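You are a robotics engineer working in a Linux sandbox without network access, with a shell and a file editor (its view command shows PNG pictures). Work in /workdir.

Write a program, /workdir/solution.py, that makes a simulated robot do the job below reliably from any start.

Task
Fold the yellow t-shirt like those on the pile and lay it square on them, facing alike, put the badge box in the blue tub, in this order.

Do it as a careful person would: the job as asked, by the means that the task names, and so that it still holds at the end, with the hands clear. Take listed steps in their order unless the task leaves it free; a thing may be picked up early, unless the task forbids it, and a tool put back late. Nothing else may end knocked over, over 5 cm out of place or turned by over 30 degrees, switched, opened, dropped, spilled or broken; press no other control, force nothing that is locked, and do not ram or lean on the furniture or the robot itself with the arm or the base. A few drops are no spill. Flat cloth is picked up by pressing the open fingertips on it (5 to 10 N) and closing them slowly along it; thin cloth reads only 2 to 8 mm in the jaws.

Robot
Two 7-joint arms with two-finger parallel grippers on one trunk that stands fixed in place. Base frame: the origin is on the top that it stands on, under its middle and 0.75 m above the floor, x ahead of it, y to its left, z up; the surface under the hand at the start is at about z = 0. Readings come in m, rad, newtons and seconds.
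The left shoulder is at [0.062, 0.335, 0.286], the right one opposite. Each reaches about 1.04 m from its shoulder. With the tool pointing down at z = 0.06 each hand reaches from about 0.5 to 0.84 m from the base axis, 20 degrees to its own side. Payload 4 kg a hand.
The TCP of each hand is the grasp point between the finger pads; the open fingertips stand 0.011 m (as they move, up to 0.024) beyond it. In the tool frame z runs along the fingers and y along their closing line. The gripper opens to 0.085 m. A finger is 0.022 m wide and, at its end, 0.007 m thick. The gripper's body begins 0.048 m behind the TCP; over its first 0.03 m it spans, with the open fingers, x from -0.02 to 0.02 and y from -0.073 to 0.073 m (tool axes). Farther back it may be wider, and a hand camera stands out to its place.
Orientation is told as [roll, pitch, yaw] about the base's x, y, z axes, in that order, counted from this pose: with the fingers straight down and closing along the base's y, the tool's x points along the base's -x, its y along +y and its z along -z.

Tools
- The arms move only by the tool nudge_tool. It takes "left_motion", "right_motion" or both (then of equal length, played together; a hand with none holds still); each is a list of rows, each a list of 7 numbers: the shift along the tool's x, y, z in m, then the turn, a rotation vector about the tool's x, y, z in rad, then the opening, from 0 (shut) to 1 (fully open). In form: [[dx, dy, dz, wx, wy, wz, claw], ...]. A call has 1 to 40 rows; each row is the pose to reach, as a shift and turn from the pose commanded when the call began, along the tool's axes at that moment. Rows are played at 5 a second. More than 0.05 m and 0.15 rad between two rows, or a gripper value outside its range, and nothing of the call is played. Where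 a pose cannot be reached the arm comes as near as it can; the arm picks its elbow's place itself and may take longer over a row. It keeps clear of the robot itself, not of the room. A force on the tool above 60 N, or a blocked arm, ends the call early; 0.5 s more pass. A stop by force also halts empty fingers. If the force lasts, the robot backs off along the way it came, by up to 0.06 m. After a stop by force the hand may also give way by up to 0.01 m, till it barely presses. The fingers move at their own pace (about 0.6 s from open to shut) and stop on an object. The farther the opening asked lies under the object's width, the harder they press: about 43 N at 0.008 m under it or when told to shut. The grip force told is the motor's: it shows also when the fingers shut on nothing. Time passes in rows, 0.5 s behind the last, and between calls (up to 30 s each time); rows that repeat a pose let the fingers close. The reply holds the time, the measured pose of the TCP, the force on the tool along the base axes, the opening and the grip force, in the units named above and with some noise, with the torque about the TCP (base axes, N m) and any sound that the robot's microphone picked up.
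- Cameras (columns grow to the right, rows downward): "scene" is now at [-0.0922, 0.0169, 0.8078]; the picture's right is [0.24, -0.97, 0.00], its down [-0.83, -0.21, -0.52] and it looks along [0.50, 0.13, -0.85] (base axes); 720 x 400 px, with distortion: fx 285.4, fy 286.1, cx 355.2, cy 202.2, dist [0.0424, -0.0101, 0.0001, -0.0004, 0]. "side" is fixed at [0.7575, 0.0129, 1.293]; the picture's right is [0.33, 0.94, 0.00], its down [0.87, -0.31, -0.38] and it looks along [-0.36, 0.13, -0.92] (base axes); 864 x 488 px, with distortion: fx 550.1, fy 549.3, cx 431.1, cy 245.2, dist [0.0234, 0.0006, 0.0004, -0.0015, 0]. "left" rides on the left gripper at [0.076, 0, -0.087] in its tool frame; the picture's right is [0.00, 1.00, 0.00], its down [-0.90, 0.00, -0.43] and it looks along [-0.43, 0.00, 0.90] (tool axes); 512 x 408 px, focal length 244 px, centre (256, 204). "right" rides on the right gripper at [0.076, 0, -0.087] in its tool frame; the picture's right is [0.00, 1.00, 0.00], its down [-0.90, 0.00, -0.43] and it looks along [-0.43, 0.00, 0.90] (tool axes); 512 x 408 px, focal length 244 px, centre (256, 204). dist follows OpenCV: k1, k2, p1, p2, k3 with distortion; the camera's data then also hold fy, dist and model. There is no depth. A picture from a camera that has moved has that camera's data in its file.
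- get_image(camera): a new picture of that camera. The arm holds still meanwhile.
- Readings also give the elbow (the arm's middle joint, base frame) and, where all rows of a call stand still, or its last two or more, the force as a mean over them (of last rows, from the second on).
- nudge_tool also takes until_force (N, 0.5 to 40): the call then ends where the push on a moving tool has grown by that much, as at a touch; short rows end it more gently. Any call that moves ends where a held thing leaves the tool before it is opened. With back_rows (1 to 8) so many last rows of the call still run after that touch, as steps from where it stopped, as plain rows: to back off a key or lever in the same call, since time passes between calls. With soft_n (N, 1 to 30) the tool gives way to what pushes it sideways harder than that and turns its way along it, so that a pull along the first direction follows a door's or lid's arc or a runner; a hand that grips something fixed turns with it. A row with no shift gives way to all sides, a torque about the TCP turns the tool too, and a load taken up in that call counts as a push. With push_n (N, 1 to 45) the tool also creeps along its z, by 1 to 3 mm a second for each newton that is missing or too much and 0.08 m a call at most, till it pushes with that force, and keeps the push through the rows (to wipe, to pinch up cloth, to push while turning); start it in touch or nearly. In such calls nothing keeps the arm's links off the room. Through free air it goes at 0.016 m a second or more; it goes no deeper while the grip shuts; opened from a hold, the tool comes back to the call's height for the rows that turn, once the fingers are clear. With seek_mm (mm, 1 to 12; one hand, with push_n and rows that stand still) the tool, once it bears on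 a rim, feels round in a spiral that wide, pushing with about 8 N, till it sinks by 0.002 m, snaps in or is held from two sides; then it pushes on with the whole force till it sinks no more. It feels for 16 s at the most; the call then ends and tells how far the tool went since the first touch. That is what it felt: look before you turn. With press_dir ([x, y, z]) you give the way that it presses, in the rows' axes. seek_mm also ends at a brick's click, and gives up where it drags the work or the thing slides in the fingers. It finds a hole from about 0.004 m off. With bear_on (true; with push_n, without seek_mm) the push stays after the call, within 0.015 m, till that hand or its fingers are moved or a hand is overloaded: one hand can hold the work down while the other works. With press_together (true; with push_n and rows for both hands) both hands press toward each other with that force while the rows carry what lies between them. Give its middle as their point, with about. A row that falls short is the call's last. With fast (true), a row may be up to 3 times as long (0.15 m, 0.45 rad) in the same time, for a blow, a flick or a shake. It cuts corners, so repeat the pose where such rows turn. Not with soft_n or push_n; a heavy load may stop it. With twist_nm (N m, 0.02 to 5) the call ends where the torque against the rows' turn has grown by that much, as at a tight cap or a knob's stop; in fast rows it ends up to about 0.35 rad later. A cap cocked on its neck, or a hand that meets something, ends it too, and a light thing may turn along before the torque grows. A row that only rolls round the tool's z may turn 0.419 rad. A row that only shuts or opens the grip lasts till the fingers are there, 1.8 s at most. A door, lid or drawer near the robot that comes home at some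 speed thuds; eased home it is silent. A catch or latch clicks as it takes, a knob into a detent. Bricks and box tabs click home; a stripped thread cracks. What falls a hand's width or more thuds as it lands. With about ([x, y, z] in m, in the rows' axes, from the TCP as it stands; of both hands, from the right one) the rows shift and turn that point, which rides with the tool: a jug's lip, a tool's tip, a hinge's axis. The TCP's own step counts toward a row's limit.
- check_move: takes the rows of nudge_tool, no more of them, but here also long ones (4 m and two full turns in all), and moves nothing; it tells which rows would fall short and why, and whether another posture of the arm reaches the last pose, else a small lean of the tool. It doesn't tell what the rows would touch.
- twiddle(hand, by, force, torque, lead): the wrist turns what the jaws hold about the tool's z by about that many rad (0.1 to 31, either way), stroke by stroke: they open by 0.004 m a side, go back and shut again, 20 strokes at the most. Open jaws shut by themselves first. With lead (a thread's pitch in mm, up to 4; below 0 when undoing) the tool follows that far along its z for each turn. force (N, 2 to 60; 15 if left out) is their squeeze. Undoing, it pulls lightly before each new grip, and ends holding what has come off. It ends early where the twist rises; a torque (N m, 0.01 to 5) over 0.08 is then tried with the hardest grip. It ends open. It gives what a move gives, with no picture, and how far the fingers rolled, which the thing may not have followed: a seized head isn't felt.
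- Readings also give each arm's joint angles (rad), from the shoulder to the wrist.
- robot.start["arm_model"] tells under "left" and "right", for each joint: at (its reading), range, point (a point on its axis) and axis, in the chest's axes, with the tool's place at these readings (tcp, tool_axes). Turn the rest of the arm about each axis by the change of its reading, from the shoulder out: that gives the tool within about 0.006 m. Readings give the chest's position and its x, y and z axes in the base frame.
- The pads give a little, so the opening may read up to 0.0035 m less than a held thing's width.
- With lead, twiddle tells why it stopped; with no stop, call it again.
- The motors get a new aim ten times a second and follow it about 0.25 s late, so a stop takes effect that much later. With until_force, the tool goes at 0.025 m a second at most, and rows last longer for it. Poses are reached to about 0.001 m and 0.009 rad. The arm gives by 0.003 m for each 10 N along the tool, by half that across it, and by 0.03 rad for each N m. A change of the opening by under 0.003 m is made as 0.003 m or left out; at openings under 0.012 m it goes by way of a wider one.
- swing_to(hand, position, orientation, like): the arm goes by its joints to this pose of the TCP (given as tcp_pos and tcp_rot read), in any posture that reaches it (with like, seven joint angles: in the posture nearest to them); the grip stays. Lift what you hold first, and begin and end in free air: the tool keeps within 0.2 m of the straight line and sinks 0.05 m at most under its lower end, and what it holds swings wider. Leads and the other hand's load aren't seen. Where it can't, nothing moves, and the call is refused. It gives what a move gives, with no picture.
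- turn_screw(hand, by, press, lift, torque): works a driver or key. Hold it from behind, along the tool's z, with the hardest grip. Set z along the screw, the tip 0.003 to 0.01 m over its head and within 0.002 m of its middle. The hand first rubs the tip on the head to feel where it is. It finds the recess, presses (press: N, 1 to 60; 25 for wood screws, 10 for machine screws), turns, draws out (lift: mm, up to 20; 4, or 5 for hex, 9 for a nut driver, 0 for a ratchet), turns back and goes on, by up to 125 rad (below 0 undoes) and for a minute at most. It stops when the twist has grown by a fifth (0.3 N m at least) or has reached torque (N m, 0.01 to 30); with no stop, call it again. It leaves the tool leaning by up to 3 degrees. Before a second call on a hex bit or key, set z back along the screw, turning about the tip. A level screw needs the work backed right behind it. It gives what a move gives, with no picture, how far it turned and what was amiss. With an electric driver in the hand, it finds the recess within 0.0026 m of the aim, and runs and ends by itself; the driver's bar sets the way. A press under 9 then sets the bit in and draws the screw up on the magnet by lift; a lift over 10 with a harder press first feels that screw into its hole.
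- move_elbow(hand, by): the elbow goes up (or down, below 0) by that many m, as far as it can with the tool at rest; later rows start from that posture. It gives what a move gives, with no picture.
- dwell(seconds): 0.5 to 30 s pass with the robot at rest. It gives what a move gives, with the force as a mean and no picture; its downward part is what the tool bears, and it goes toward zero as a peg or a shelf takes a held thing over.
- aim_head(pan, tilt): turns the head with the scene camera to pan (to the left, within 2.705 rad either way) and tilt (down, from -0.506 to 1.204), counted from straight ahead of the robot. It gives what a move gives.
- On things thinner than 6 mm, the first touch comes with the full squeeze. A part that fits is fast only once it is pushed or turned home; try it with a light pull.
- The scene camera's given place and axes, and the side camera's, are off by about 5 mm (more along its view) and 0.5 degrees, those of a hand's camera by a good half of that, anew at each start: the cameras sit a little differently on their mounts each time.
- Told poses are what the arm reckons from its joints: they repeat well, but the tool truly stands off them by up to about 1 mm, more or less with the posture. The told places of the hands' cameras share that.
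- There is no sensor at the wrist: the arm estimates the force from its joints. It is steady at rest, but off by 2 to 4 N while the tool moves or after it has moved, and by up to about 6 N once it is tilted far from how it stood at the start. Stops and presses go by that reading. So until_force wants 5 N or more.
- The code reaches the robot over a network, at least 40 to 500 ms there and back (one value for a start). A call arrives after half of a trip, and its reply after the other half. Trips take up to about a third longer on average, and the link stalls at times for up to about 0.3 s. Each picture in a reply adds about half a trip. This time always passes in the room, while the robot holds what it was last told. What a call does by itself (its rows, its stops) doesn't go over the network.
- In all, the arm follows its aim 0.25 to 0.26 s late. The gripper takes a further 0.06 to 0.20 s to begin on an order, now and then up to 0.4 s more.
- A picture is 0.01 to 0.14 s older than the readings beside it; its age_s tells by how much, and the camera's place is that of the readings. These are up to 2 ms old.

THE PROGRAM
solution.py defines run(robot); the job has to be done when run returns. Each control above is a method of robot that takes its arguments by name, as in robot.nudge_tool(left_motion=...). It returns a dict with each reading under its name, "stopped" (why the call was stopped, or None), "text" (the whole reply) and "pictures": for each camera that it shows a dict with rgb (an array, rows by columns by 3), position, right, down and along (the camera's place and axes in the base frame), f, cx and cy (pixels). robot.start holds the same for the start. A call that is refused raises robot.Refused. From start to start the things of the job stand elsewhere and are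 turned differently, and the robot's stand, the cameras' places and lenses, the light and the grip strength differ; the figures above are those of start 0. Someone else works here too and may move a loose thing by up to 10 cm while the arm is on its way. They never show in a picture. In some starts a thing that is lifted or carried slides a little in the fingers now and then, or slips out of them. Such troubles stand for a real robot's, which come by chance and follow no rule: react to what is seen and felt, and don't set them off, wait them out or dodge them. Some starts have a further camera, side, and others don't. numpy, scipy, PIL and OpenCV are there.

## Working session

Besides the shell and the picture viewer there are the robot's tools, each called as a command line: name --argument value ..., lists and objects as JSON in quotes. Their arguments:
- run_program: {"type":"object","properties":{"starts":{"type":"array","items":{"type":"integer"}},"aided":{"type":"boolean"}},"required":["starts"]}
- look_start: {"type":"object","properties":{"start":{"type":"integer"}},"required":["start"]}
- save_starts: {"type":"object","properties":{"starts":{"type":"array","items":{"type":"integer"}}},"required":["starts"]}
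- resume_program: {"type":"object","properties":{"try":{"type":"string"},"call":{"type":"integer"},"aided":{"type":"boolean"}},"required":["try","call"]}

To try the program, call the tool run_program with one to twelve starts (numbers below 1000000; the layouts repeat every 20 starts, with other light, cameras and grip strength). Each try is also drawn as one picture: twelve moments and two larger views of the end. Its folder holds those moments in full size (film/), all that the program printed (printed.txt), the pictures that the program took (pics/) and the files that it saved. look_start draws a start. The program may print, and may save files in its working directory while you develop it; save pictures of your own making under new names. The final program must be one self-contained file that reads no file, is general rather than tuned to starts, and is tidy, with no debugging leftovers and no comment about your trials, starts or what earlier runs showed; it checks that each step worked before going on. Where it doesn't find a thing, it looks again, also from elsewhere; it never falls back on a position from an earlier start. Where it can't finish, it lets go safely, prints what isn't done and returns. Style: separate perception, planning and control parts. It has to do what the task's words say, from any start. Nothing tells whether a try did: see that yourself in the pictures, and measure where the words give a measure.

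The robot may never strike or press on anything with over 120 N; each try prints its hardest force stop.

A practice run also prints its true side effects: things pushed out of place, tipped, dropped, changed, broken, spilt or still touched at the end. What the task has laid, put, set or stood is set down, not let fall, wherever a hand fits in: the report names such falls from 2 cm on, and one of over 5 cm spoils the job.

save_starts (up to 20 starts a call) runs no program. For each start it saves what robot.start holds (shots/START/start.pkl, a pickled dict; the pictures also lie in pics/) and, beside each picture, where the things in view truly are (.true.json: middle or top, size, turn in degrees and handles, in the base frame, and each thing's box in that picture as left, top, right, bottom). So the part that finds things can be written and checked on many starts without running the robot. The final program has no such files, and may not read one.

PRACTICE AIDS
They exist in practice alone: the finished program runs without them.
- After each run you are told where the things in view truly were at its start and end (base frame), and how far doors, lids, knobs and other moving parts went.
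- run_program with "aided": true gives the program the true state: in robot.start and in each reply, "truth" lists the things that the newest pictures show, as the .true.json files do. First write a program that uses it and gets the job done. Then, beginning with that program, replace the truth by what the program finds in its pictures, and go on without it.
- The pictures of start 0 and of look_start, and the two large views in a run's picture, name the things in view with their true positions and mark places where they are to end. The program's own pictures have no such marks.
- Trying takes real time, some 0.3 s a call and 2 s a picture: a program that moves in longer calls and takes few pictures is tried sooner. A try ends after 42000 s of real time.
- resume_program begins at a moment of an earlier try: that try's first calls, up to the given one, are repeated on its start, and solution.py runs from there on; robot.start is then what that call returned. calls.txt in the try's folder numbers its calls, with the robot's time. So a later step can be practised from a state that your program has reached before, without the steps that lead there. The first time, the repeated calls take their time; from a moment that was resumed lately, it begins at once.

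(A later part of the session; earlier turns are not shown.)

```bash
cd /workdir; cat src/b_perception.py
```

```text
# ================================================================ perception

CELL = 0.002
EDGE_DROP = 0.014               # the rounded edges of a folded shirt lie this far under its top


def yellowness(rgb):
    r, g, b = np.moveaxis(rgb, -1, 0)
    return (np.minimum(r, g) - b) / (np.maximum(r, g) + 10) * (g < 1.1 * r)


def is_yellow(rgb):
    return yellowness(rgb) > 0.3


def inkiness(rgb):
    """From 0 on plain yellow cloth to 1 on its print."""
    yellow = yellowness(rgb)
    return np.clip(1.3 - 1.5 * yellow / np.median(yellow[yellow > 0.3]), 0, 1) if (yellow > 0.3).any() else 0 * yellow


def is_red(rgb):
    r, g, b = np.moveaxis(rgb, -1, 0)
    return (r > 1.7 * g + 8) & (r > 1.6 * b + 8) & (g - b < 0.3 * (r - b))


def is_blue(rgb):
    r, g, b = np.moveaxis(rgb, -1, 0)
    return (b > 1.7 * r + 8) & (b > 1.15 * g)


def largest_patch(mask, least=1):
    """The largest connected patch of a mask; empty if it has fewer than `least` cells."""
    labels, count = ndimage.label(mask)
    sizes = np.bincount(labels.ravel(), minlength=2)[1:]
    return labels == (1 + sizes.argmax() if count and sizes.max() >= least else -1)


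class View:
    """A picture with its camera. `clear` tells the pixels that no limb hides.

    For a camera on a hand, `gap` is the opening of that hand's fingers.
    """

    def __init__(self, picture, limbs, gap=None):
        self.on_hand = gap is not None
        self.rgb = cv2.GaussianBlur(np.asarray(picture['rgb'], np.float32), (0, 0), 0.7)
        self.position = np.array(picture['position'], float)
        self.axes = np.array([picture['right'], picture['down'], picture['along']], float)
        self.focal = np.array([picture['f'], picture.get('fy', picture['f'])], float)
        self.centre = np.array([picture['cx'], picture['cy']], float)
        self.distortion = np.array(picture.get('dist', np.zeros(5)), float)
        height, width = self.rgb.shape[:2]
        pixels = np.dstack(np.meshgrid(np.arange(1.5, width, 4), np.arange(1.5, height, 4)))
        flat = cv2.undistortPoints(((pixels - self.centre) / self.focal).reshape(-1, 1, 2), np.eye(3), self.distortion)
        across, down = np.moveaxis(flat.reshape(pixels.shape), -1, 0)
        rays = np.dstack([across, down, np.ones_like(down)]) @ self.axes
        rays /= np.linalg.norm(rays, axis=-1, keepdims=True)
        hidden = np.zeros(down.shape, bool)
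        if self.on_hand:
            hidden = (down > 0.115) & ((abs(across) > 3.6 * gap - 0.03) | (down > 0.5))
        for a, b, radius in limbs:
            for offset in np.linspace(a, b, 12) - self.position:
                hidden |= rays @ offset > np.sqrt(max(offset @ offset - radius ** 2, 0))
        self.clear = cv2.resize(np.uint8(~hidden), (width, height), interpolation=cv2.INTER_NEAREST)

    def project(self, points):
        local = (np.asarray(points, float) - self.position) @ self.axes.T
        x, y = np.moveaxis(np.clip(local[..., :2] / np.maximum(local[..., 2:], 1e-6), -20, 20), -1, 0)
        k1, k2, p1, p2, k3 = self.distortion
        square = np.minimum(x * x + y * y, 3.5)
        gain = 1 + square * (k1 + square * (k2 + square * k3))
        return np.stack([x * gain + 2 * p1 * x * y + p2 * (square + 2 * x * x),
                         y * gain + 2 * p2 * x * y + p1 * (square + 2 * y * y)], -1) * self.focal + self.centre

    def sample(self, points, image=None):
        """The picture's colours, or another image's values, at a two-dimensional array of points."""
        pixels = self.project(points).astype(np.float32)
        return cv2.remap(self.rgb if image is None else image, pixels, None, cv2.INTER_LINEAR)

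    def sees(self, points):
        return self.sample(points, self.clear.astype(np.float32)) > 0.99

    def without(self, block):
        """The picture with a block blacked out."""
        corners = block.corners(0.012)
        rim = np.linspace(corners, np.roll(corners, 1, 0), 20).reshape(-1, 2)
        points = np.vstack([at_height(rim, z) for z in (block.foot, block.top + 0.012)])
        points = points[(points - self.position) @ self.axes[2] > 0.05]
        if len(points) < 3:
            return self.rgb
        hull = cv2.convexHull(np.rint(self.project(points)).astype(np.int32))
        return cv2.fillPoly(self.rgb.copy(), [hull], (0, 0, 0))


# ---------------------------------------------------------------- rigid things

def find_block(view, colour, size, foot, zone):
    """Fit a block's silhouette to the largest patch of a colour within a zone of the table, or None."""
    points = grid(*zone, CELL)
    tops = at_height(points, foot + size[2])
    coloured = colour(view.sample(tops)) & view.sees(tops)
    closed = ndimage.binary_closing(np.pad(coloured, 6), iterations=5)[6:-6, 6:-6]
    patch = largest_patch(ndimage.binary_opening(closed, iterations=5), 0.3 * size[0] * size[1] / CELL ** 2)
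    if not patch.any():
        return None
    patch = ndimage.binary_dilation(patch, iterations=3) & coloured
    hull = cv2.convexHull(points[patch].astype(np.float32))[:, 0]
    normals = direction(np.arange(0, 360, 5)).T
    extents = (hull @ normals.T).max(0) + CELL / 2

    def misfit(p):
        rays = Block(*p[:3], size, foot).vertices() - view.position
        seen = view.position[:2] + rays[:, :2] * (foot + size[2] - view.position[2]) / rays[:, 2:]
        return (seen @ normals.T).max(0) - p[3] - extents     # p[3] allows for blur and round corners

    best = min((least_squares(misfit, [*hull.mean(0), angle, 0], loss='soft_l1', f_scale=0.002, x_scale='jac')
                for angle in (-60, 0, 60)), key=lambda result: result.cost)
    found = Block(*best.x[:2], wrap(best.x[2], 180), size, foot)
    whole = view.sees(at_height(found.corners(0.004), found.top)[None]).all()
    return found if whole and np.median(abs(best.fun)) < 0.004 and abs(best.x[3]) < 0.09 * size[0] else None


def find_rim(view, size, near, reach, angles):
    """The rectangular rim near a point along which the picture gets darker inward, or None."""
    cell = 0.003 if size[0] > 0.2 else 0.0015
    extent = reach + norm(size[:2]) / 2 + 0.01
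    points = at_height(grid(near - extent, near + extent, cell), size[2])
    shade = np.log(view.sample(points).max(-1) + 10)
    slopes = [ndimage.gaussian_filter(shade, 1.0, order=order) for order in ((1, 0), (0, 1))]
    usable = ndimage.binary_erosion(view.sees(points), iterations=3) & ~ndimage.binary_dilation(
        is_red(view.sample(points)) | is_yellow(view.sample(points)), iterations=3)
    steps = np.arange(-reach, reach + 1e-9, cell)
    first = int(round((extent - reach) / cell))
    best = (0.0, None)
    for angle in angles:
        corners = Block(0, 0, angle, size).corners(-cell)
        scores = []
        for a, b in zip(corners, np.roll(corners, -1, 0)):
            outward = unit(a + b)
            slope = (slopes[0] * outward[0] + slopes[1] * outward[1]) * usable
            edge = np.maximum(slope / (abs(slope) + 0.06), -0.1)
            cells = np.rint(np.linspace(0.88 * a + 0.12 * b, 0.12 * a + 0.88 * b, 20) / cell).astype(int) + first
            scores.append(np.mean([edge[i:i + len(steps), j:j + len(steps)] for i, j in cells], 0))
        score = np.mean(scores, 0)
        i, j = np.unravel_index(score.argmax(), score.shape)
        if score[i, j] > best[0]:
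            best = (score[i, j], Block(near[0] + steps[i], near[1] + steps[j], angle, size))
    return best[1] if best[0] > 0.3 else None


def find_pile(view, zone, top):
    """The rectangle round the folded shirts, with its first axis from the collar to the fold, or None."""
    points = grid(*zone, CELL)
    edges = at_height(points, top - EDGE_DROP)
    yellow = ndimage.binary_opening(is_yellow(view.sample(edges)) & view.sees(edges), iterations=3)
    patch = ndimage.binary_fill_holes(largest_patch(yellow, 0.04 / CELL ** 2))
    if not patch.any():
        return None
    centre, sides, angle = cv2.minAreaRect(points[patch].astype(np.float32))
    pile = Block(*centre, angle + 90 * (sides[1] > sides[0]), (max(sides) + CELL, min(sides) + CELL, top))
    whole = view.sees(at_height(pile.corners(0.004), top - EDGE_DROP)[None]).all()
    marks = find_marks(view, pile)
    if not whole or marks is None or patch.sum() * CELL ** 2 < 0.8 * sides[0] * sides[1]:
        return None
    lettering, stripe = pile.local(marks)
    return Block(*centre, wrap(pile.angle + 180 * (stripe[0] < lettering[0])), pile.size)


def find_marks(view, pile):
    """The middles of the topmost print and of the red stripe under its lettering, or None."""
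    points = pile.world(grid(-0.36 * pile.size[:2], 0.36 * pile.size[:2], CELL))
    colours = view.sample(at_height(points, pile.top))
    ink = ndimage.binary_opening(~is_yellow(colours))
    stripe = largest_patch(colours[..., 0] > 1.9 * colours[..., 1], 10)
    return np.array([points[ink].mean(0), points[stripe].mean(0)]) if ink.any() and stripe.any() else None


def read_print(view, pile):
    """The ink on the pile's topmost shirt, over the cells of PRINT_ZONE."""
    return inkiness(view.sample(at_height(collar_place(pile).world(grid(*PRINT_ZONE, CELL)), pile.top)))


# ---------------------------------------------------------------- the hanging shirt

def hanging_cloth(view, grip, pile):
    """The points that look like cloth on the upright plane through a grip that faces the camera."""
    across = direction(heading(grip - view.position) + 90)
    plane = grid((-0.25, 0.04), (0.25, grip[2]), 0.003)
    points = np.dstack([grip[:2] + plane[..., :1] * across, plane[..., 1]])
    return points[largest_patch(ndimage.binary_opening(is_yellow(view.sample(points, view.without(pile)))), 60)]


def lowest_part(cloth, rise):
    """The middle of the lowest lobe of hanging cloth, `rise` above its end."""
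    end = cloth[cloth[:, 2] < cloth[:, 2].min() + 0.004].mean(0)
    level = cloth[abs(cloth[:, 2] - end[2] - rise) < 0.004]
    apart = np.linalg.norm(level - end, axis=1)
    return level[apart < apart.min() + 0.012].mean(0)


def hanging_tip(level_view, head_view, grip, pile, rise, depth):
    """Where to grip the lowest lobe, `rise` above its end, or None.

    A level view gives the line to it and the head a stretch of that line. The point of this stretch
    is taken that is nearest to `depth` beyond the plumb line of the grip.
    """
    cloth = hanging_cloth(level_view, grip, pile)
    if not len(cloth):
        return None
    spot = lowest_part(cloth, rise)
    sight = unit(spot - level_view.position)
    depths = np.arange(-0.14, 0.14, 0.002)
    colours = head_view.without(pile)
    for slack in (0.0, 0.01, 0.025):
        hits = is_yellow(head_view.sample(spot + np.outer(depths, sight)[None] + (0, 0, slack), colours))
        stretch = depths[largest_patch(hits[0], 4)]
        if len(stretch):
            margin = min(0.024, np.ptp(stretch) / 2)
            return spot + sight * np.clip(depth, stretch[0] + margin, stretch[-1] - margin)
    return None


def shows_print(view, stance):
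    """Whether a shirt that hangs from its shoulders at a stance has its print toward a camera."""
    plane = grid((-0.1, -0.3), (0.1, -0.03), 0.003)
    points = np.dstack([stance[:2] + plane[..., :1] * direction(stance[3]), stance[2] + plane[..., 1]])
    yellow = is_yellow(view.sample(points))
    ink = ndimage.binary_fill_holes(yellow) & ~yellow & view.sees(points)
    return ink.sum() * 0.003 ** 2 > 0.001


# ---------------------------------------------------------------- the lying shirt

class Cloth:
    """The shirt as seen from above, each spot taken from the best view of it; `pile` is left out."""

    def __init__(self, views, pile, height=0.004):
        self.points = grid(*TABLE, CELL)
        points = at_height(self.points, height)
        colours = np.zeros(points.shape, np.float32)
        coarseness = np.full(points.shape[:2], np.inf)
        for view in views:
            distance = np.linalg.norm(points - view.position, axis=-1) * (1 if view.on_hand else 10)
            better = view.sees(points) & (distance < coarseness)
            colours[better] = view.sample(points, view.without(pile) if pile else None)[better]
            coarseness[better] = distance[better]
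        self.seen = np.isfinite(coarseness)
        yellow = ndimage.binary_opening(is_yellow(colours), iterations=2)
        self.mask = ndimage.binary_fill_holes(largest_patch(yellow, 0.004 / CELL ** 2))
        self.area = self.mask.sum() * CELL ** 2
        bare = np.pad(self.seen & ~self.mask, 1)
        self.outside_by = CELL * (ndimage.distance_transform_edt(~self.mask)
                                  - ndimage.distance_transform_edt(~bare)[1:-1, 1:-1])
        self.ink = np.float32(inkiness(colours) * (self.mask & self.seen & (self.outside_by < -0.01)))

    @staticmethod
    def _read(layer, points):
        cells = (np.atleast_2d(points) - TABLE[0]) / CELL
        return ndimage.map_coordinates(layer, np.moveaxis(cells, -1, 0), output=float, order=1, mode='nearest')

    def distance(self, points):
        """How far points lie outside the cloth; negative on it."""
        return self._read(self.outside_by, points)

    def thickest_spot(self):
        return self.points.reshape(-1, 2)[ndimage.distance_transform_edt(self.mask).argmax()]

    def edge(self, point, outward, reach=0.06):
        """Where the cloth ends on the way outward through a point."""
        line = point + np.outer(np.arange(reach, -reach, -0.001), outward)
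        return line[np.argmax(np.r_[self.distance(line)[:-1] < 0, True])]

    def find_neck(self):
        """The shirt's place by the outline of its neck and shoulders, or None."""
        line = top_edge(np.linspace(-0.13, 0.13, 27))

        def misfits(origins, angle):
            on, under = (origins[..., None, :] + Place(0, 0, angle).world(part - top_edge(0.0))
                         for part in (line, line[::3] + (0, 0.03)))
            return np.concatenate([self.distance(on), np.maximum(self.distance(under) + 0.015, 0),
                                   0.02 * (1 - self._read(self.seen.view(np.uint8), on))], -1)

        rim = self.points[self.mask & (self.outside_by > -1.5 * CELL)][::2]
        if not len(rim):
            return None
        angles = np.arange(0, 360, 5)
        costs = np.array([np.linalg.norm(misfits(rim, angle), axis=-1) for angle in angles])
        best = min((least_squares(lambda p: misfits(p[:2], p[2]), [*rim[costs[i].argmin()], angles[i]],
                                  x_scale=(1, 1, 500)) for i in costs.min(1).argsort()[:8]), key=lambda fit: fit.cost)
        self.neck_misfit = norm(best.fun) / np.sqrt(len(line))
        return Place(*Place(*best.x).world(-top_edge(0.0)), wrap(best.x[2])) if self.neck_misfit < 0.0035 else None

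    def find_print(self, ink):
        """The shirt's place by its print, whose ink is given, or None."""
        middle = PRINT_ZONE.mean(0)
        cells = grid(*PRINT_ZONE, CELL) - middle
        centred = np.float32(ink - ink.mean())

        def peak(angle):
            turn = cv2.getRotationMatrix2D(tuple((np.array(ink.shape[::-1]) - 1) / 2), float(angle), 1.0)
            scores = cv2.filter2D(self.ink, -1, cv2.warpAffine(centred, turn, ink.shape[::-1]))
            return scores.max(), *self.points.reshape(-1, 2)[scores.argmax()], angle

        def unlikeness(p):
            seen = self._read(self.ink, Place(*p).world(cells))
            return 1 - unit((seen - seen.mean()).ravel()) @ unit(centred.ravel())

        start = np.array(max(map(peak, range(0, 360, 8)))[1:])
        best = minimize(unlikeness, start, method='Nelder-Mead',
                        options={'initial_simplex': start + np.vstack([np.zeros(3), np.diag([0.004, 0.004, 3])]),
                                 'xatol': 0.1, 'fatol': 1e-4})
        self.print_misfit = best.fun
        return Place(*Place(*best.x).world(-middle), wrap(best.x[2])) if best.fun < 0.5 else None


def fold_misfits(cloth, place, length):
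    """By how much the cloth reaches beyond the line of the cross fold, on both sides of the chest."""
    return np.array([place.local(cloth.edge(place.world((u, length)), place.axes[1], 0.1))[1] - length
                     for u in (-0.12, 0.12)])


def assess(cloth, place, pile):
    """How a shirt with its print up lies: 'halved', 'flat' or 'crumpled'."""
    length = pile.size[0]
    beyond = fold_misfits(cloth, place, length)

    def covers(top, half_width):
        return (cloth.distance(place.world(grid((-half_width, top), (half_width, length - 0.03), 0.01))) < 0).mean() > 0.98

    if abs(beyond).max() < 0.025 and abs(wrap(place.angle)) < 25 and covers(0.055, 0.15):
        return 'halved'
    return 'flat' if beyond.min() > 0.09 and abs(wrap(place.angle - 90, 180)) < 30 and covers(0.17, 0.17) else 'crumpled'
```

```bash
cd /workdir; cat src/c_planning.py src/d_control.py
```

```text
# ================================================================ planning
# A waypoint holds the place of the shut fingertips, the azimuth that the fingers point to, their
# dip below level, their roll, and the gap between the jaws. With no roll the jaws close along a
# level line and the camera is on top or on the far side. Yaw is where the camera's side points
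# when the tool is set upright; the jaws close across it.

PINCH_GAP = 0.045
EDGE_GRIP = 0.018               # how far inside the cloth's edge a finger's middle is set
ARMS_APART = 0.2                # between a wrist and the other arm, seen from above


def tool_axes(azimuth, dip, roll):
    a, d = np.radians([azimuth, dip])
    z = np.array([np.cos(d) * np.cos(a), np.cos(d) * np.sin(a), -np.sin(d)])
    x = np.array([np.sin(d) * np.cos(a), np.sin(d) * np.sin(a), np.cos(d)])
    return np.stack([x, np.cross(z, x), z], 1) @ Rotation.from_rotvec([0, 0, np.radians(roll)]).as_matrix()


def tip_shortfall(gap):
    """How far the fingertips stand back from their shut place at this gap."""
    return float(np.interp(gap, [0.013, 0.029, 0.042, 0.059, 0.072, 0.085], [0, 0.0004, 0.002, 0.005, 0.0083, 0.013]))


def outward(hand, point):
    return heading(np.asarray(point)[:2] - SHOULDER[hand][:2])


def steepest_dip(hand, point, azimuth, lean=125.0, partner=None):
    """The dip nearest to upright that keeps the wrist in easy reach, and by how much that fails.

    With `partner`, the place of the other hand, the wrist also keeps clear of that arm.
    """
    dips = np.arange(90 - lean, 90.1 + min(lean, 35), 0.5)
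    d = np.radians(dips)
    fingers = np.c_[np.outer(np.cos(d), direction(azimuth)), -np.sin(d)]
    wrists = np.asarray(point) - WRIST_TO_TIP * fingers - SHOULDER[hand]
    reach = np.linalg.norm(wrists, axis=1)
    level = np.linalg.norm(wrists[:, :2], axis=1)
    at_wrist = np.arccos(np.clip((reach ** 2 + FOREARM ** 2 - UPPER_ARM ** 2) / (2 * reach * FOREARM), -1, 1))
    slope = np.arctan2(wrists[:, 2], level) - at_wrist
    forearms = np.c_[wrists[:, :2] * (np.cos(slope) / level)[:, None], np.sin(slope)]
    bend = np.degrees(np.arccos(np.clip((forearms * fingers).sum(1), -1, 1)))
    excess = (np.maximum(np.maximum(reach - WRIST_REACH[1], WRIST_REACH[0] - reach), 0)
              + 0.0035 * np.maximum(bend - WRIST_BEND, 0))
    if partner is not None:
        arm = np.linspace(SHOULDER[OTHER[hand]], partner, 30) - SHOULDER[hand]
        excess += 0.3 * np.maximum(ARMS_APART - np.linalg.norm((wrists[:, None] - arm)[..., :2], axis=-1).min(1), 0)
    best = np.argmin(excess * 1e5 + abs(dips - 90))
    return float(dips[best]), float(excess[best])


def upright(hand, point, yaw=None, gap=0.0, partner=None):
    """The waypoint at a point with the tool as upright as the arm allows."""
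    azimuth = outward(hand, point)
    roll = 0.0 if yaw is None else np.clip(azimuth - yaw, -WRIST_ROLL, WRIST_ROLL)
    return np.array([*point, azimuth, steepest_dip(hand, point, azimuth, partner=partner)[0], roll, gap], float)


def shifted(waypoint, by=(0, 0, 0), gap=None):
    return np.r_[waypoint[:3] + by, waypoint[3:6], waypoint[6] if gap is None else gap]


def easy_yaw(hand, point, yaw, turn=0.0):
    """Of a yaw and its opposite, the one that needs less roll halfway through a coming turn."""
    easiest = outward(hand, point) - turn / 2
    return easiest + wrap(yaw - easiest, 180)


def viewpoint(hand, point, height, yaw=None):
    """The waypoint at a height from which a hand's camera has a point of the table in full sight."""
    def miss(spot):
        waypoint = upright(hand, at_height(spot, height), yaw)
        axes = tool_axes(*waypoint[3:6])
        camera, sight = waypoint[:3] + axes @ CAMERA, axes @ SIGHT
        cramped = max(0.29 - norm(spot - SHOULDER[hand][:2]), 0)
        return norm(point - (camera - sight * camera[2] / sight[2])[:2]) + 10 * cramped

    best = np.asarray(point, float)
    for step in (0.08, 0.08, 0.04, 0.02, 0.01):
        best = min(best + grid((-step, -step), (1.5 * step, 1.5 * step), step).reshape(-1, 2), key=miss)
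    return upright(hand, at_height(best, height), yaw, OPEN)


def touching(hand, point, yaw, gap):
    """The waypoint with both open fingertips just on a level point, as near to a yaw as reach allows."""
    for turn in sorted(range(-90, 91, 10), key=abs):
        azimuth = easy_yaw(hand, point, yaw + turn)
        dip, excess = steepest_dip(hand, point, azimuth, lean=25.0)
        if excess < 0.008:
            fingers = tool_axes(azimuth, dip, 0)[:, 2]
            edge = (0, 0, FINGER_WIDTH / 2 * abs(np.cos(np.radians(dip))))
            return np.array([*(point + tip_shortfall(gap) * fingers + edge), azimuth, dip, azimuth - yaw - turn, gap])
    raise Trouble('a spot on the table is out of reach')


def resample(keys, rows, calm):
    """One key a row along straight legs. `calm` rows are averaged, so hanging cloth does not swing."""
    times = np.r_[0, np.cumsum(rows)]
    count = max(1, int(np.ceil(times[-1] - 1e-6)))
    track = np.array([np.interp(np.linspace(0, times[-1], count + 1)[1:], times, column) for column in keys.T]).T
    padded = np.vstack([keys[:1]] * (calm - 1) + [track] + [keys[-1:]] * (calm - 1))
    return np.array([padded[i:i + calm].mean(0) for i in range(count + calm - 1)])


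class Hold:
    """Two hands that keep a line of cloth taut.

    A stance is the line's middle and its heading from the right hand to the left one. `twist` is
    each tool's yaw from that heading.
    """

    def __init__(self, waypoints):
        left, right = waypoints['left'], waypoints['right']
        self.stance = np.r_[(left[:3] + right[:3]) / 2, wrap(heading(left - right) - 90) + 90]
        self.span = norm((left - right)[:2])
        self.twist = {hand: waypoints[hand][3] - waypoints[hand][5] - self.stance[3] for hand in HANDS}

    def waypoints(self, stance):
        tips = {hand: stance[:3] + np.r_[direction(stance[3]), 0] * SIDE[hand] * self.span / 2 for hand in HANDS}
        return {hand: upright(hand, tips[hand], stance[3] + self.twist[hand], 0.0, tips[OTHER[hand]]) for hand in HANDS}

    def tracks(self, stances, speed, calm):
        keys = np.array([self.stance, *stances], float)
        steps = np.diff(keys, axis=0)
        travel = np.linalg.norm(steps[:, :3], axis=1) + abs(np.radians(steps[:, 3])) * max(self.span / 2, 0.25)
        rows = [self.waypoints(stance) for stance in resample(keys, travel / (speed * ROW_TIME) + 1e-6, calm)]
        return {hand: np.array([row[hand] for row in rows]) for hand in HANDS}


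def hanging_pose(hand, z):
    """Where one hand holds the shirt up, in sight of the head and in reach of the other hand."""
    point, azimuth = (0.60, 0.08 * SIDE[hand], z), -45.0 * SIDE[hand]
    return np.array([*point, azimuth, steepest_dip(hand, point, azimuth)[0], 0.0, 0.0])


def reaching_in(hand, point, back, gap):
    """The level pose, camera down and some way back from a point, in which a hand takes hanging cloth."""
    azimuth = -65.0 * SIDE[hand]
    return np.array([*(point - back * np.r_[direction(azimuth), 0]), azimuth, 0.0, -180.0 * SIDE[hand], gap])


def wheel(start, end, riser):
    """Legs that turn the line between two grips over, without slack or strain; `riser` goes up."""
    sinker = OTHER[riser]
    lines = [pose[riser][:3] - pose[sinker][:3] for pose in (start, end)]
    angles = [np.arctan2(line[1] * SIDE[riser], -line[2]) for line in lines]
    legs = []
    for share in np.linspace(0, 1, 5)[1:]:
        leg = {hand: start[hand] + share * (end[hand] - start[hand]) for hand in HANDS}
        middle = (leg[riser][:3] + leg[sinker][:3]) / 2
        angle = np.interp(share, (0, 1), angles)
        half = np.interp(share, (0, 1), [norm(line[1:]) / 2 for line in lines])
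        for hand, sign in ((riser, 1), (sinker, -1)):
            leg[hand][1:3] = middle[1:] + sign * half * np.array([np.sin(angle) * SIDE[riser], -np.cos(angle)])
            leg[hand][4] = min(leg[hand][4], steepest_dip(hand, leg[hand][:3], leg[hand][3])[0])
        legs.append(leg)
    return legs


def shoulder_spots(cloth, place):
    """Where to pinch the shoulders: as far apart as their edges lie flat and free."""
    spots = []
    for side in (1, -1):
        edge = top_edge(side * np.arange(0.1, 0.255, 0.005))
        flat = edge[np.cumprod(abs(cloth.distance(place.world(edge))) < 0.01) > 0]
        u = side * max(abs(flat[:, 0]).max(initial=0) - 0.035, 0.11)
        spots.append(cloth.edge(place.world(top_edge(u)), -place.axes[1], 0.02)
                     + (EDGE_GRIP + PINCH_GAP / 2) * place.axes[1])
    return spots


def seam_spots(cloth, place, v):
    """Where to pinch the side seams at some v."""
    return [cloth.edge(place.world((side * HALF_WIDTH, v)), side * place.axes[0], 0.09) - side * EDGE_GRIP * place.axes[0]
            for side in (1, -1)]


def fold_line_pinches(spots, goal):
    """For each hand its spot and yaw, to gather a ridge along the line between two spots.

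    `goal` is the heading that the hold is going to have.
    """
    right, left = sorted(spots, key=lambda spot: spot[1])
    line = heading(left - right)
    return {hand: (spot, easy_yaw(hand, spot, line, goal - line)) for hand, spot in (('left', left), ('right', right))}


def zigzag(pile, grips):
    """Stances that let the half-folded shirt down on the pile with both sides tucked under.

    `grips` are the two pinches in the shirt's own coordinates. The long side hangs lowest: its sleeve
    lands first and is laid out to the pile's edge, then the hands come back over it.
    """
    target = collar_place(pile)
    u, v = np.mean(grips, 0)
    edge = pile.size[1] / 2
    hanging = u + HALF_SPAN
    path = [(HALF_SPAN - 2 * edge, hanging + 0.03), (HALF_SPAN - 2 * edge, hanging),
            (-edge - 0.01, u + edge - 0.045), (0.0, u - 0.02), (edge - 0.025, 0.02), (edge - 0.02, 0.012)]
    return [np.r_[target.world((across, v)), pile.top + height, wrap(pile.angle - 90) + 90] for across, height in path]


# ================================================================ control

class Rig:
    """Both arms and the head, driven through waypoints."""

    def __init__(self, robot):
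        self.robot = robot
        self.state = robot.start
        self.now = {}
        for hand in HANDS:
            self.now[hand] = np.array([0, 0, 0, 0, 90, 180, min(self.gap(hand), OPEN)], float)
            self._adopt_measured(hand)

    def _order(self, control, **arguments):
        try:
            self.state = control(**arguments)
        except self.robot.Refused as refusal:
            raise Trouble(f'the robot refused a move ({refusal})') from refusal

    def gap(self, hand):
        return float(self.state[hand + '_width'])

    def holds_cloth(self, hand):
        return self.now[hand][6] == 0 and self.gap(hand) > 0.0007

    def force(self, hand):
        return np.array(self.state[hand + '_force'], float)

    def tip(self, hand):
        return self.now[hand][:3].copy()

    def _measured(self, hand):
        axes = Rotation.from_euler('xyz', self.state[hand + '_tcp_rot']).as_matrix() @ FINGERS_DOWN
        return np.array(self.state[hand + '_tcp_pos']) + TIP * axes[:, 2], axes

    def _adopt_measured(self, hand):
        tip, axes = self._measured(hand)
        guess = self.now[hand][3:6].copy()

        def misfit(angles):
            return np.r_[Rotation.from_matrix(axes.T @ tool_axes(*angles)).as_rotvec(), 5e-4 * (angles - guess)]

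        self.now[hand] = np.r_[tip, least_squares(misfit, guess).x, self.now[hand][6]]

    def swing(self, hand, waypoint):
        """Go to a waypoint by the joints, into the posture with the elbow up."""
        axes = tool_axes(*waypoint[3:6])
        self._order(self.robot.swing_to, hand=hand, position=(waypoint[:3] - TIP * axes[:, 2]).tolist(),
                    orientation=Rotation.from_matrix(axes @ FINGERS_DOWN).as_euler('xyz').tolist(),
                    like=[-float(np.radians(waypoint[3])) * SIDE[hand], 0.3, 0.0, 1.5, 0.0, 1.3, 0.0])
        self.now[hand] = np.r_[waypoint[:6], self.now[hand][6]]
        self._adopt_measured(hand)

    def unwind(self, hand, waypoint):
        """Swing to a waypoint, or to one near it if the robot finds no way there."""
        for shift in ((0, 0, 0), (0, 0, -0.06), (-0.06, 0, -0.03), (-0.03, -0.08, -0.03)):
            try:
                return self.swing(hand, upright(hand, waypoint[:3] + shift))
            except Trouble as trouble:
                print(f'Trying again: {trouble}.')
        raise Trouble(f'the {hand} arm cannot be unwound')

    def settle(self, goals):
        """Go to waypoints with empty hands, and straighten an arm that has wound itself up."""
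        self.hop(goals)
        for hand, waypoint in goals.items():
            joints = self.state[hand + '_joint angles']
            if joints[1] < -0.1 or max(abs(joints[2]), abs(joints[4])) > 1.3:
                self.unwind(hand, waypoint)
                self.hop({hand: waypoint})

    def _rows(self, hand, track):
        """Rows for nudge_tool, and whether they are too long for plain rows."""
        track = np.vstack([self.now[hand], track])
        axes = np.array([tool_axes(*waypoint[3:6]) for waypoint in track])
        tcps = track[:, :3] - TIP * axes[:, :, 2]
        turns = Rotation.from_matrix(axes[0].T @ axes)
        too_long = (np.linalg.norm(np.diff(tcps, axis=0), axis=1).max() > 0.049
                    or (turns[:-1].inv() * turns[1:]).magnitude().max() > 0.145)
        rows = np.c_[(tcps - tcps[0]) @ axes[0], turns.as_rotvec(), np.clip(track[:, 6] / OPEN, 0, 1)]
        return rows[1:].tolist(), bool(too_long)

    def _split_sharp_turns(self, tracks):
        """The tracks with rows put in wherever one row would turn a tool too far."""
        full = {hand: np.vstack([self.now[hand], track]) for hand, track in tracks.items()}
        turns = [Rotation.from_matrix([tool_axes(*waypoint[3:6]) for waypoint in track]) for track in full.values()]
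        parts = np.ceil(np.max([(r[:-1].inv() * r[1:]).magnitude() for r in turns], 0) / 0.36 + 1e-9)
        return {hand: resample(track, parts, 1) for hand, track in full.items()}

    def play(self, tracks, **options):
        """Play one waypoint a row; tell whether the hands arrived. Options go to nudge_tool."""
        tracks = self._split_sharp_turns(tracks)
        for first in range(0, len(next(iter(tracks.values()))), 40):
            arguments = dict(options)
            for hand, track in tracks.items():
                arguments[hand + '_motion'], too_long = self._rows(hand, track[first:first + 40])
                if too_long:
                    arguments['fast'] = True
            self._order(self.robot.nudge_tool, **arguments)
            arrived = not self.state['stopped']
            for hand, track in tracks.items():
                self.now[hand] = track[first:first + 40][-1].copy()
                tip, axes = self._measured(hand)
                askew = Rotation.from_matrix(axes.T @ tool_axes(*self.now[hand][3:6])).magnitude()
                arrived = arrived and norm(tip - self.tip(hand)) < 0.015 and askew < 0.08
            for hand in tracks:
                astray = norm(self._measured(hand)[0] - self.tip(hand)) > 0.003 and norm(self.force(hand)) < 4
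                if options or astray or not arrived:
                    self._adopt_measured(hand)
            if not arrived:
                return False
        return True

    def try_move(self, *legs, speed=0.4, calm=1, **options):
        """Play legs in turn. A leg maps hands to waypoints and may set its 'speed' and least 'rows'."""
        hands = [hand for hand in HANDS if any(hand in leg for leg in legs)]
        keys, rows = [np.array([self.now[hand] for hand in hands])], []
        for leg in legs:
            keys.append(np.array([leg.get(hand, last) for hand, last in zip(hands, keys[-1])]))
            step = keys[-1] - keys[-2]
            turn = abs(np.c_[step[:, 3:6], step[:, 3] - step[:, 5]]).max()
            travel = np.linalg.norm(step[:, :3], axis=1).max() / (leg.get('speed', speed) * ROW_TIME)
            rows.append(np.ceil(max(leg.get('rows', 1), travel, turn / 16) - 1e-6))
        track = resample(np.reshape(keys, (len(keys), -1)), rows, calm)
        return self.play({hand: track[:, 7 * i:7 * i + 7] for i, hand in enumerate(hands)}, **options)

    def move(self, *legs, **options):
        if not self.try_move(*legs, **options):
            raise Trouble('an arm did not get to its place')

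    def hop(self, goals, *legs, clearance=0.11):
        """Go to waypoints by way of a safe height, then play further legs."""
        def raised(waypoints):
            return {hand: shifted(waypoints[hand], (0, 0, max(clearance - waypoints[hand][2], 0))) for hand in goals}

        route = [leg for leg, end in ((raised(self.now), self.now), (raised(goals), goals))
                 if any(end[hand][2] < clearance - 0.005 for hand in goals)]
        self.move(*route, goals, *legs)

    def carry(self, hold, *stances, speed=0.3, calm=6):
        """Take a two-handed hold through stances, easing in from the tools' present poses."""
        tracks = hold.tracks(stances, speed, calm)
        for hand, track in tracks.items():
            fade = np.linspace(1, 0, min(len(track), 8) + 1)[1:, None]
            track[:len(fade), :6] += fade * (self.now[hand] - hold.waypoints(hold.stance)[hand])[:6]
        hold.stance = np.array(stances[-1], float)
        if not self.play(tracks):
            raise Trouble('the hands did not get to their place with the shirt')

    def withdraw(self):
        """Take the open hands up and aside."""
        self.hop({hand: upright(hand, (0.42, 0.35 * SIDE[hand], 0.35), gap=OPEN) for hand in HANDS})

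    def _limbs(self, camera):
        """Capsules round the parts of the arms that may stand in a camera's way."""
        limbs = []
        for hand in HANDS:
            if hand != camera:
                tip, axes = self._measured(hand)
                elbow, wrist = np.array(self.state[hand + '_elbow']), tip - WRIST_TO_TIP * axes[:, 2]
                palm = tip - 0.11 * axes[:, 2]
                limbs += [(at_height(SHOULDER[hand], 0), SHOULDER[hand], 0.06), (SHOULDER[hand], elbow, 0.075),
                          (elbow, wrist, 0.07), (wrist, palm, 0.06), (palm, palm + 0.08 * axes[:, 0], 0.06),
                          (palm, tip - 0.02 * axes[:, 2], 0.04 + self.gap(hand) / 2)]
        return limbs

    def look(self, camera):
        picture = self.robot.get_image(camera=camera)['pictures'][camera]
        return View(picture, self._limbs(camera), self.gap(camera) if camera in HANDS else None)

    def aim_head(self, point):
        offset = np.asarray(point, float) - HEAD
        self._order(self.robot.aim_head, pan=float(np.arctan2(offset[1], offset[0])),
                    tilt=float(np.arctan2(-offset[2], norm(offset[:2]))))
```

```bash
cd /workdir; cat src/e_desk.py
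```

```text
# ================================================================ the job: the rigid things

LEFT_ZONE = np.array([[0.1, 0.3], [0.76, 0.94]])    # where the pile, the box and the tub are sought
RIGHT_ZONE = np.array([[0.2, -0.45], [0.6, 0.05]])  # where the basket's middle is sought
BASKET_ASIDE = -0.375           # y of the basket's middle while the shirt is spread out
PILE_NEAR = 0.325               # y of the pile's middle where both hands reach over it
FREE_UP_TO = 0.40               # y up to which the table is needed for the shirt
OTHER_LOOKS = (((0.0, 0.0), 0.0), ((0.03, -0.06), 0.08), ((-0.06, 0.05), 0.08), ((0.0, -0.12), 0.14))


class Desk:
    """Finds the rigid things, makes room among them, puts them back and moves the box."""

    def __init__(self, rig):
        self.rig = rig
        self.pile = self.basket = self.box = self.tray = self.tub = None
        self.homes = {}
        self.ink = None                 # the print on the pile's topmost shirt
        self.board_offset = np.zeros(2)     # of the board's middle from the pile's
        self.shirt_end = TABLE[0, 1]    # y up to which yellow cloth is not the pile's

    # ---------------------------------------------------------------- finding

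    def search(self, hand, name, point, height, finder, yaw=0.0):
        for shift, rise in OTHER_LOOKS:
            self.rig.hop({hand: viewpoint(hand, np.add(point, shift), height + rise, yaw)})
            found = finder(self.rig.look(hand))
            if found is not None:
                return found
        raise Trouble(f'the {name} is not to be seen')

    def find_pile(self, near, top):
        zone = (np.maximum(near - (0.3, 0.25), (0.0, self.shirt_end)), np.minimum(near + (0.3, 0.25), TABLE[1] + 0.02))
        self.pile = self.search('left', 'pile', near, 0.4, lambda view: find_pile(view, zone, top), 90.0)
        return self.pile

    def find_basket(self):
        middle = RIGHT_ZONE.mean(0)
        self.basket = self.search('right', 'basket', self.basket.origin if self.basket else middle, 0.42,
                                  lambda view: find_rim(view, BASKET, middle, 0.25, np.arange(-40, 41, 2)))
        return self.basket

    def find_small_thing(self, name, last, colour, size, foot):
        """Find the box or the tub from close by; if it is not known yet, from afar first."""
        def finder(view):
            return find_block(view, colour, size, foot, LEFT_ZONE)

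        last = last or self.search('left', name, LEFT_ZONE.mean(0) + (0.17, 0), 0.36, finder)
        return self.search('left', name, last.origin, 0.2, finder)

    def find_box(self):
        self.box = self.find_small_thing('badge box', self.box, is_red, BOX, FLOOR_THICKNESS)
        return self.box

    def find_tub(self):
        self.tub = self.find_small_thing('blue tub', self.tub, is_blue, TUB, 0.0)
        return self.tub

    def find_tray(self):
        near = (self.tray or self.box).origin
        self.tray = self.search('left', 'tray', near, 0.22,
                                lambda view: find_rim(view, TRAY, near, 0.11, np.arange(-90, 90, 4)))
        return self.tray

    def survey(self):
        """Find everything, and feel how high the pile is."""
        self.rig.unwind('right', viewpoint('right', RIGHT_ZONE.mean(0), 0.42))
        self.rig.unwind('left', viewpoint('left', LEFT_ZONE.mean(0) + (0.17, 0), 0.36))
        self.rig.aim_head((0.55, 0.085, 0.07))
        self.find_tub()
        self.find_box()
        self.find_tray()
        pile = self.find_pile(LEFT_ZONE.mean(0) + (-0.04, 0.1), 0.04)
        above = upright('left', at_height(pile.origin, pile.top + 0.04), 0.0)
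        self.rig.hop({'left': above})
        self.rig.try_move({'left': shifted(above, (0, 0, -0.07))}, speed=0.025, until_force=6)
        self.homes['pile'] = self.find_pile(pile.origin, self.rig.tip('left')[2]).origin.copy()
        self.ink = read_print(self.rig.look('left'), self.pile)

    # ---------------------------------------------------------------- sliding

    def push(self, hand, x, start, end, z, yaw):
        """Push along y with both open fingertips."""
        down, there = (upright(hand, (x, y, z - tip_shortfall(OPEN)), yaw, OPEN) for y in (start, end))
        back = shifted(there, (0, 0.012 * np.sign(start - end), 0))
        self.rig.hop({hand: shifted(down, (0, 0, 0.08))}, clearance=0.18)
        self.rig.try_move({hand: down}, speed=0.025, until_force=8)
        if self.rig.tip(hand)[2] < down[2] + 0.003:
            self.rig.move({hand: down}, {hand: there, 'speed': 0.1}, {hand: back}, {hand: shifted(back, (0, 0, 0.18))})

    def slide_basket(self, y):
        """Push the basket's left wall from outside or inside till its middle is at y."""
        for _ in range(4):
            basket = self.find_basket()
            self.homes.setdefault('basket', basket.origin.copy())
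            if abs(basket.origin[1] - y) < 0.022:
                return
            side = np.sign(basket.origin[1] - y)
            wall = basket.origin[1] + BASKET[1] / 2
            end = y + BASKET[1] / 2 + side * (FINGER_WIDTH / 2 + 0.002)
            self.push('right', basket.origin[0], wall + side * 0.035, end, 0.016, 90.0)
            basket.origin[1] = y
        raise Trouble('the basket does not slide')

    def slide_board(self, y):
        """Push the board under the pile till its middle is at y."""
        for _ in range(4):
            x, now = self.find_pile(self.pile.origin, self.pile.top).origin + self.board_offset
            if abs(now - y) < 0.015:
                return
            side = np.sign(now - y)
            edge = side * (BOARD[1] + FINGER_WIDTH) / 2
            self.push('left', x, now + edge + side * 0.016, y + edge, 0.0015, 90.0 * side)
            self.pile.origin[1] += y - now
        raise Trouble('the board does not slide')

    def slide_tray(self, goal):
        """Drag the tray to a point by the box that stands in it."""
        for _ in range(4):
            tray = self.find_tray()
            self.homes.setdefault('tray', tray.origin.copy())
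            if norm(tray.origin - goal) < 0.015:
                return
            self.grip_box()
            if not tray.covers(self.box.origin, -0.02):
                self.set_box_down(tray)
            grip = self.rig.now['left']
            play = 0.011 * unit(goal - tray.origin)
            ends = [upright('left', at_height(point, grip[2]), grip[3] - grip[5], grip[6]) for point in (goal + play, goal)]
            self.rig.move(*({'left': end} for end in ends), speed=0.06)
            self.let_box_go()
            tray.origin, self.box.origin = goal, goal
        raise Trouble('the tray does not slide')

    def make_room(self):
        corners = np.vstack([self.tray.corners(), self.box.corners()])
        board_end = Block(*self.pile.origin, self.pile.angle, BOARD).corners()[:, 0].max()
        if corners[:, 0].min() < board_end + 0.01 or corners[:, 1].min() < FREE_UP_TO:
            extent = np.ptp(self.tray.corners(), axis=0) / 2
            self.slide_tray(np.array([max(self.tray.origin[0], board_end + 0.025 + extent[0]),
                                      self.tub.corners()[:, 1].min() - 0.012 - extent[1]]))
        self.slide_basket(BASKET_ASIDE)

    def put_back(self):
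        self.rig.withdraw()
        self.slide_board(self.homes['pile'][1])
        self.slide_basket(self.homes['basket'][1])
        if 'tray' in self.homes:
            self.slide_tray(self.homes['tray'])

    def let_go(self):
        """Stand the box on whatever is under it, if it is in the hand, and lift the hands."""
        if self.holds_box():
            self.rig.try_move({'left': shifted(self.rig.now['left'], (0, 0, -0.07))}, speed=0.02, until_force=6)
            self.let_box_go()
        self.rig.withdraw()

    # ---------------------------------------------------------------- the box

    def holds_box(self):
        gap = self.rig.gap('left')
        return abs(gap - BOX[1]) < 0.007 and self.rig.state['left_grip_force'] > 5

    def grip_box(self):
        for _ in range(5):
            box = self.find_box()
            yaw = easy_yaw('left', box.origin, box.angle)
            above, down = (upright('left', at_height(box.origin, z), yaw, OPEN) for z in (box.top + 0.02, 0.014))
            self.rig.hop({'left': above})
            again = find_block(self.rig.look('left'), is_red, BOX, FLOOR_THICKNESS, LEFT_ZONE)
            if again is None or norm(again.origin - box.origin) > 0.01:
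                continue
            if self.rig.try_move({'left': down}, speed=0.025, until_force=8):
                self.rig.move({'left': shifted(down, gap=BOX[1] - 0.004), 'rows': 4}, {'rows': 2})
                if self.holds_box():
                    return
            self.let_box_go()
        raise Trouble('the badge box cannot be gripped')

    def set_box_down(self, vessel):
        """Carry the box low over the rims and lower it into the tray or the tub till it stands."""
        grip = self.rig.now['left'].copy()
        over = upright('left', at_height(vessel.origin, grip[2] + TUB[2] + 0.008),
                       easy_yaw('left', vessel.origin, vessel.angle), grip[6])
        self.rig.move({'left': shifted(grip, (0, 0, over[2] - grip[2]))}, {'left': over}, speed=0.12)
        if not self.holds_box():
            raise Trouble('the badge box slipped out')
        self.rig.try_move({'left': shifted(over, (0, 0, grip[2] - over[2] - 0.008))}, speed=0.02, until_force=6)
        if self.rig.tip('left')[2] > grip[2] + 0.02:
            self.rig.hop({'left': shifted(grip, (0, 0, 0.01))}, {'left': grip, 'speed': 0.03}, clearance=over[2])
            raise Trouble('the badge box did not go in')
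        self.box.origin = vessel.origin.copy()

    def let_box_go(self):
        loose = shifted(self.rig.now['left'], gap=max(self.rig.gap('left'), BOX[1] + 0.014))
        self.rig.move({'left': loose}, {'rows': 2}, {'left': shifted(loose, (0, 0, 0.09)), 'speed': 0.15})

    def put_box_in_tub(self):
        for _ in range(4):
            tub = self.find_tub()
            if tub.covers(self.find_box().origin, -0.015):
                return
            self.grip_box()
            try:
                self.set_box_down(tub)
            except Trouble as trouble:
                print(f'Trying again: {trouble}.')
            self.let_box_go()
        raise Trouble('the badge box does not stay in the tub')
```

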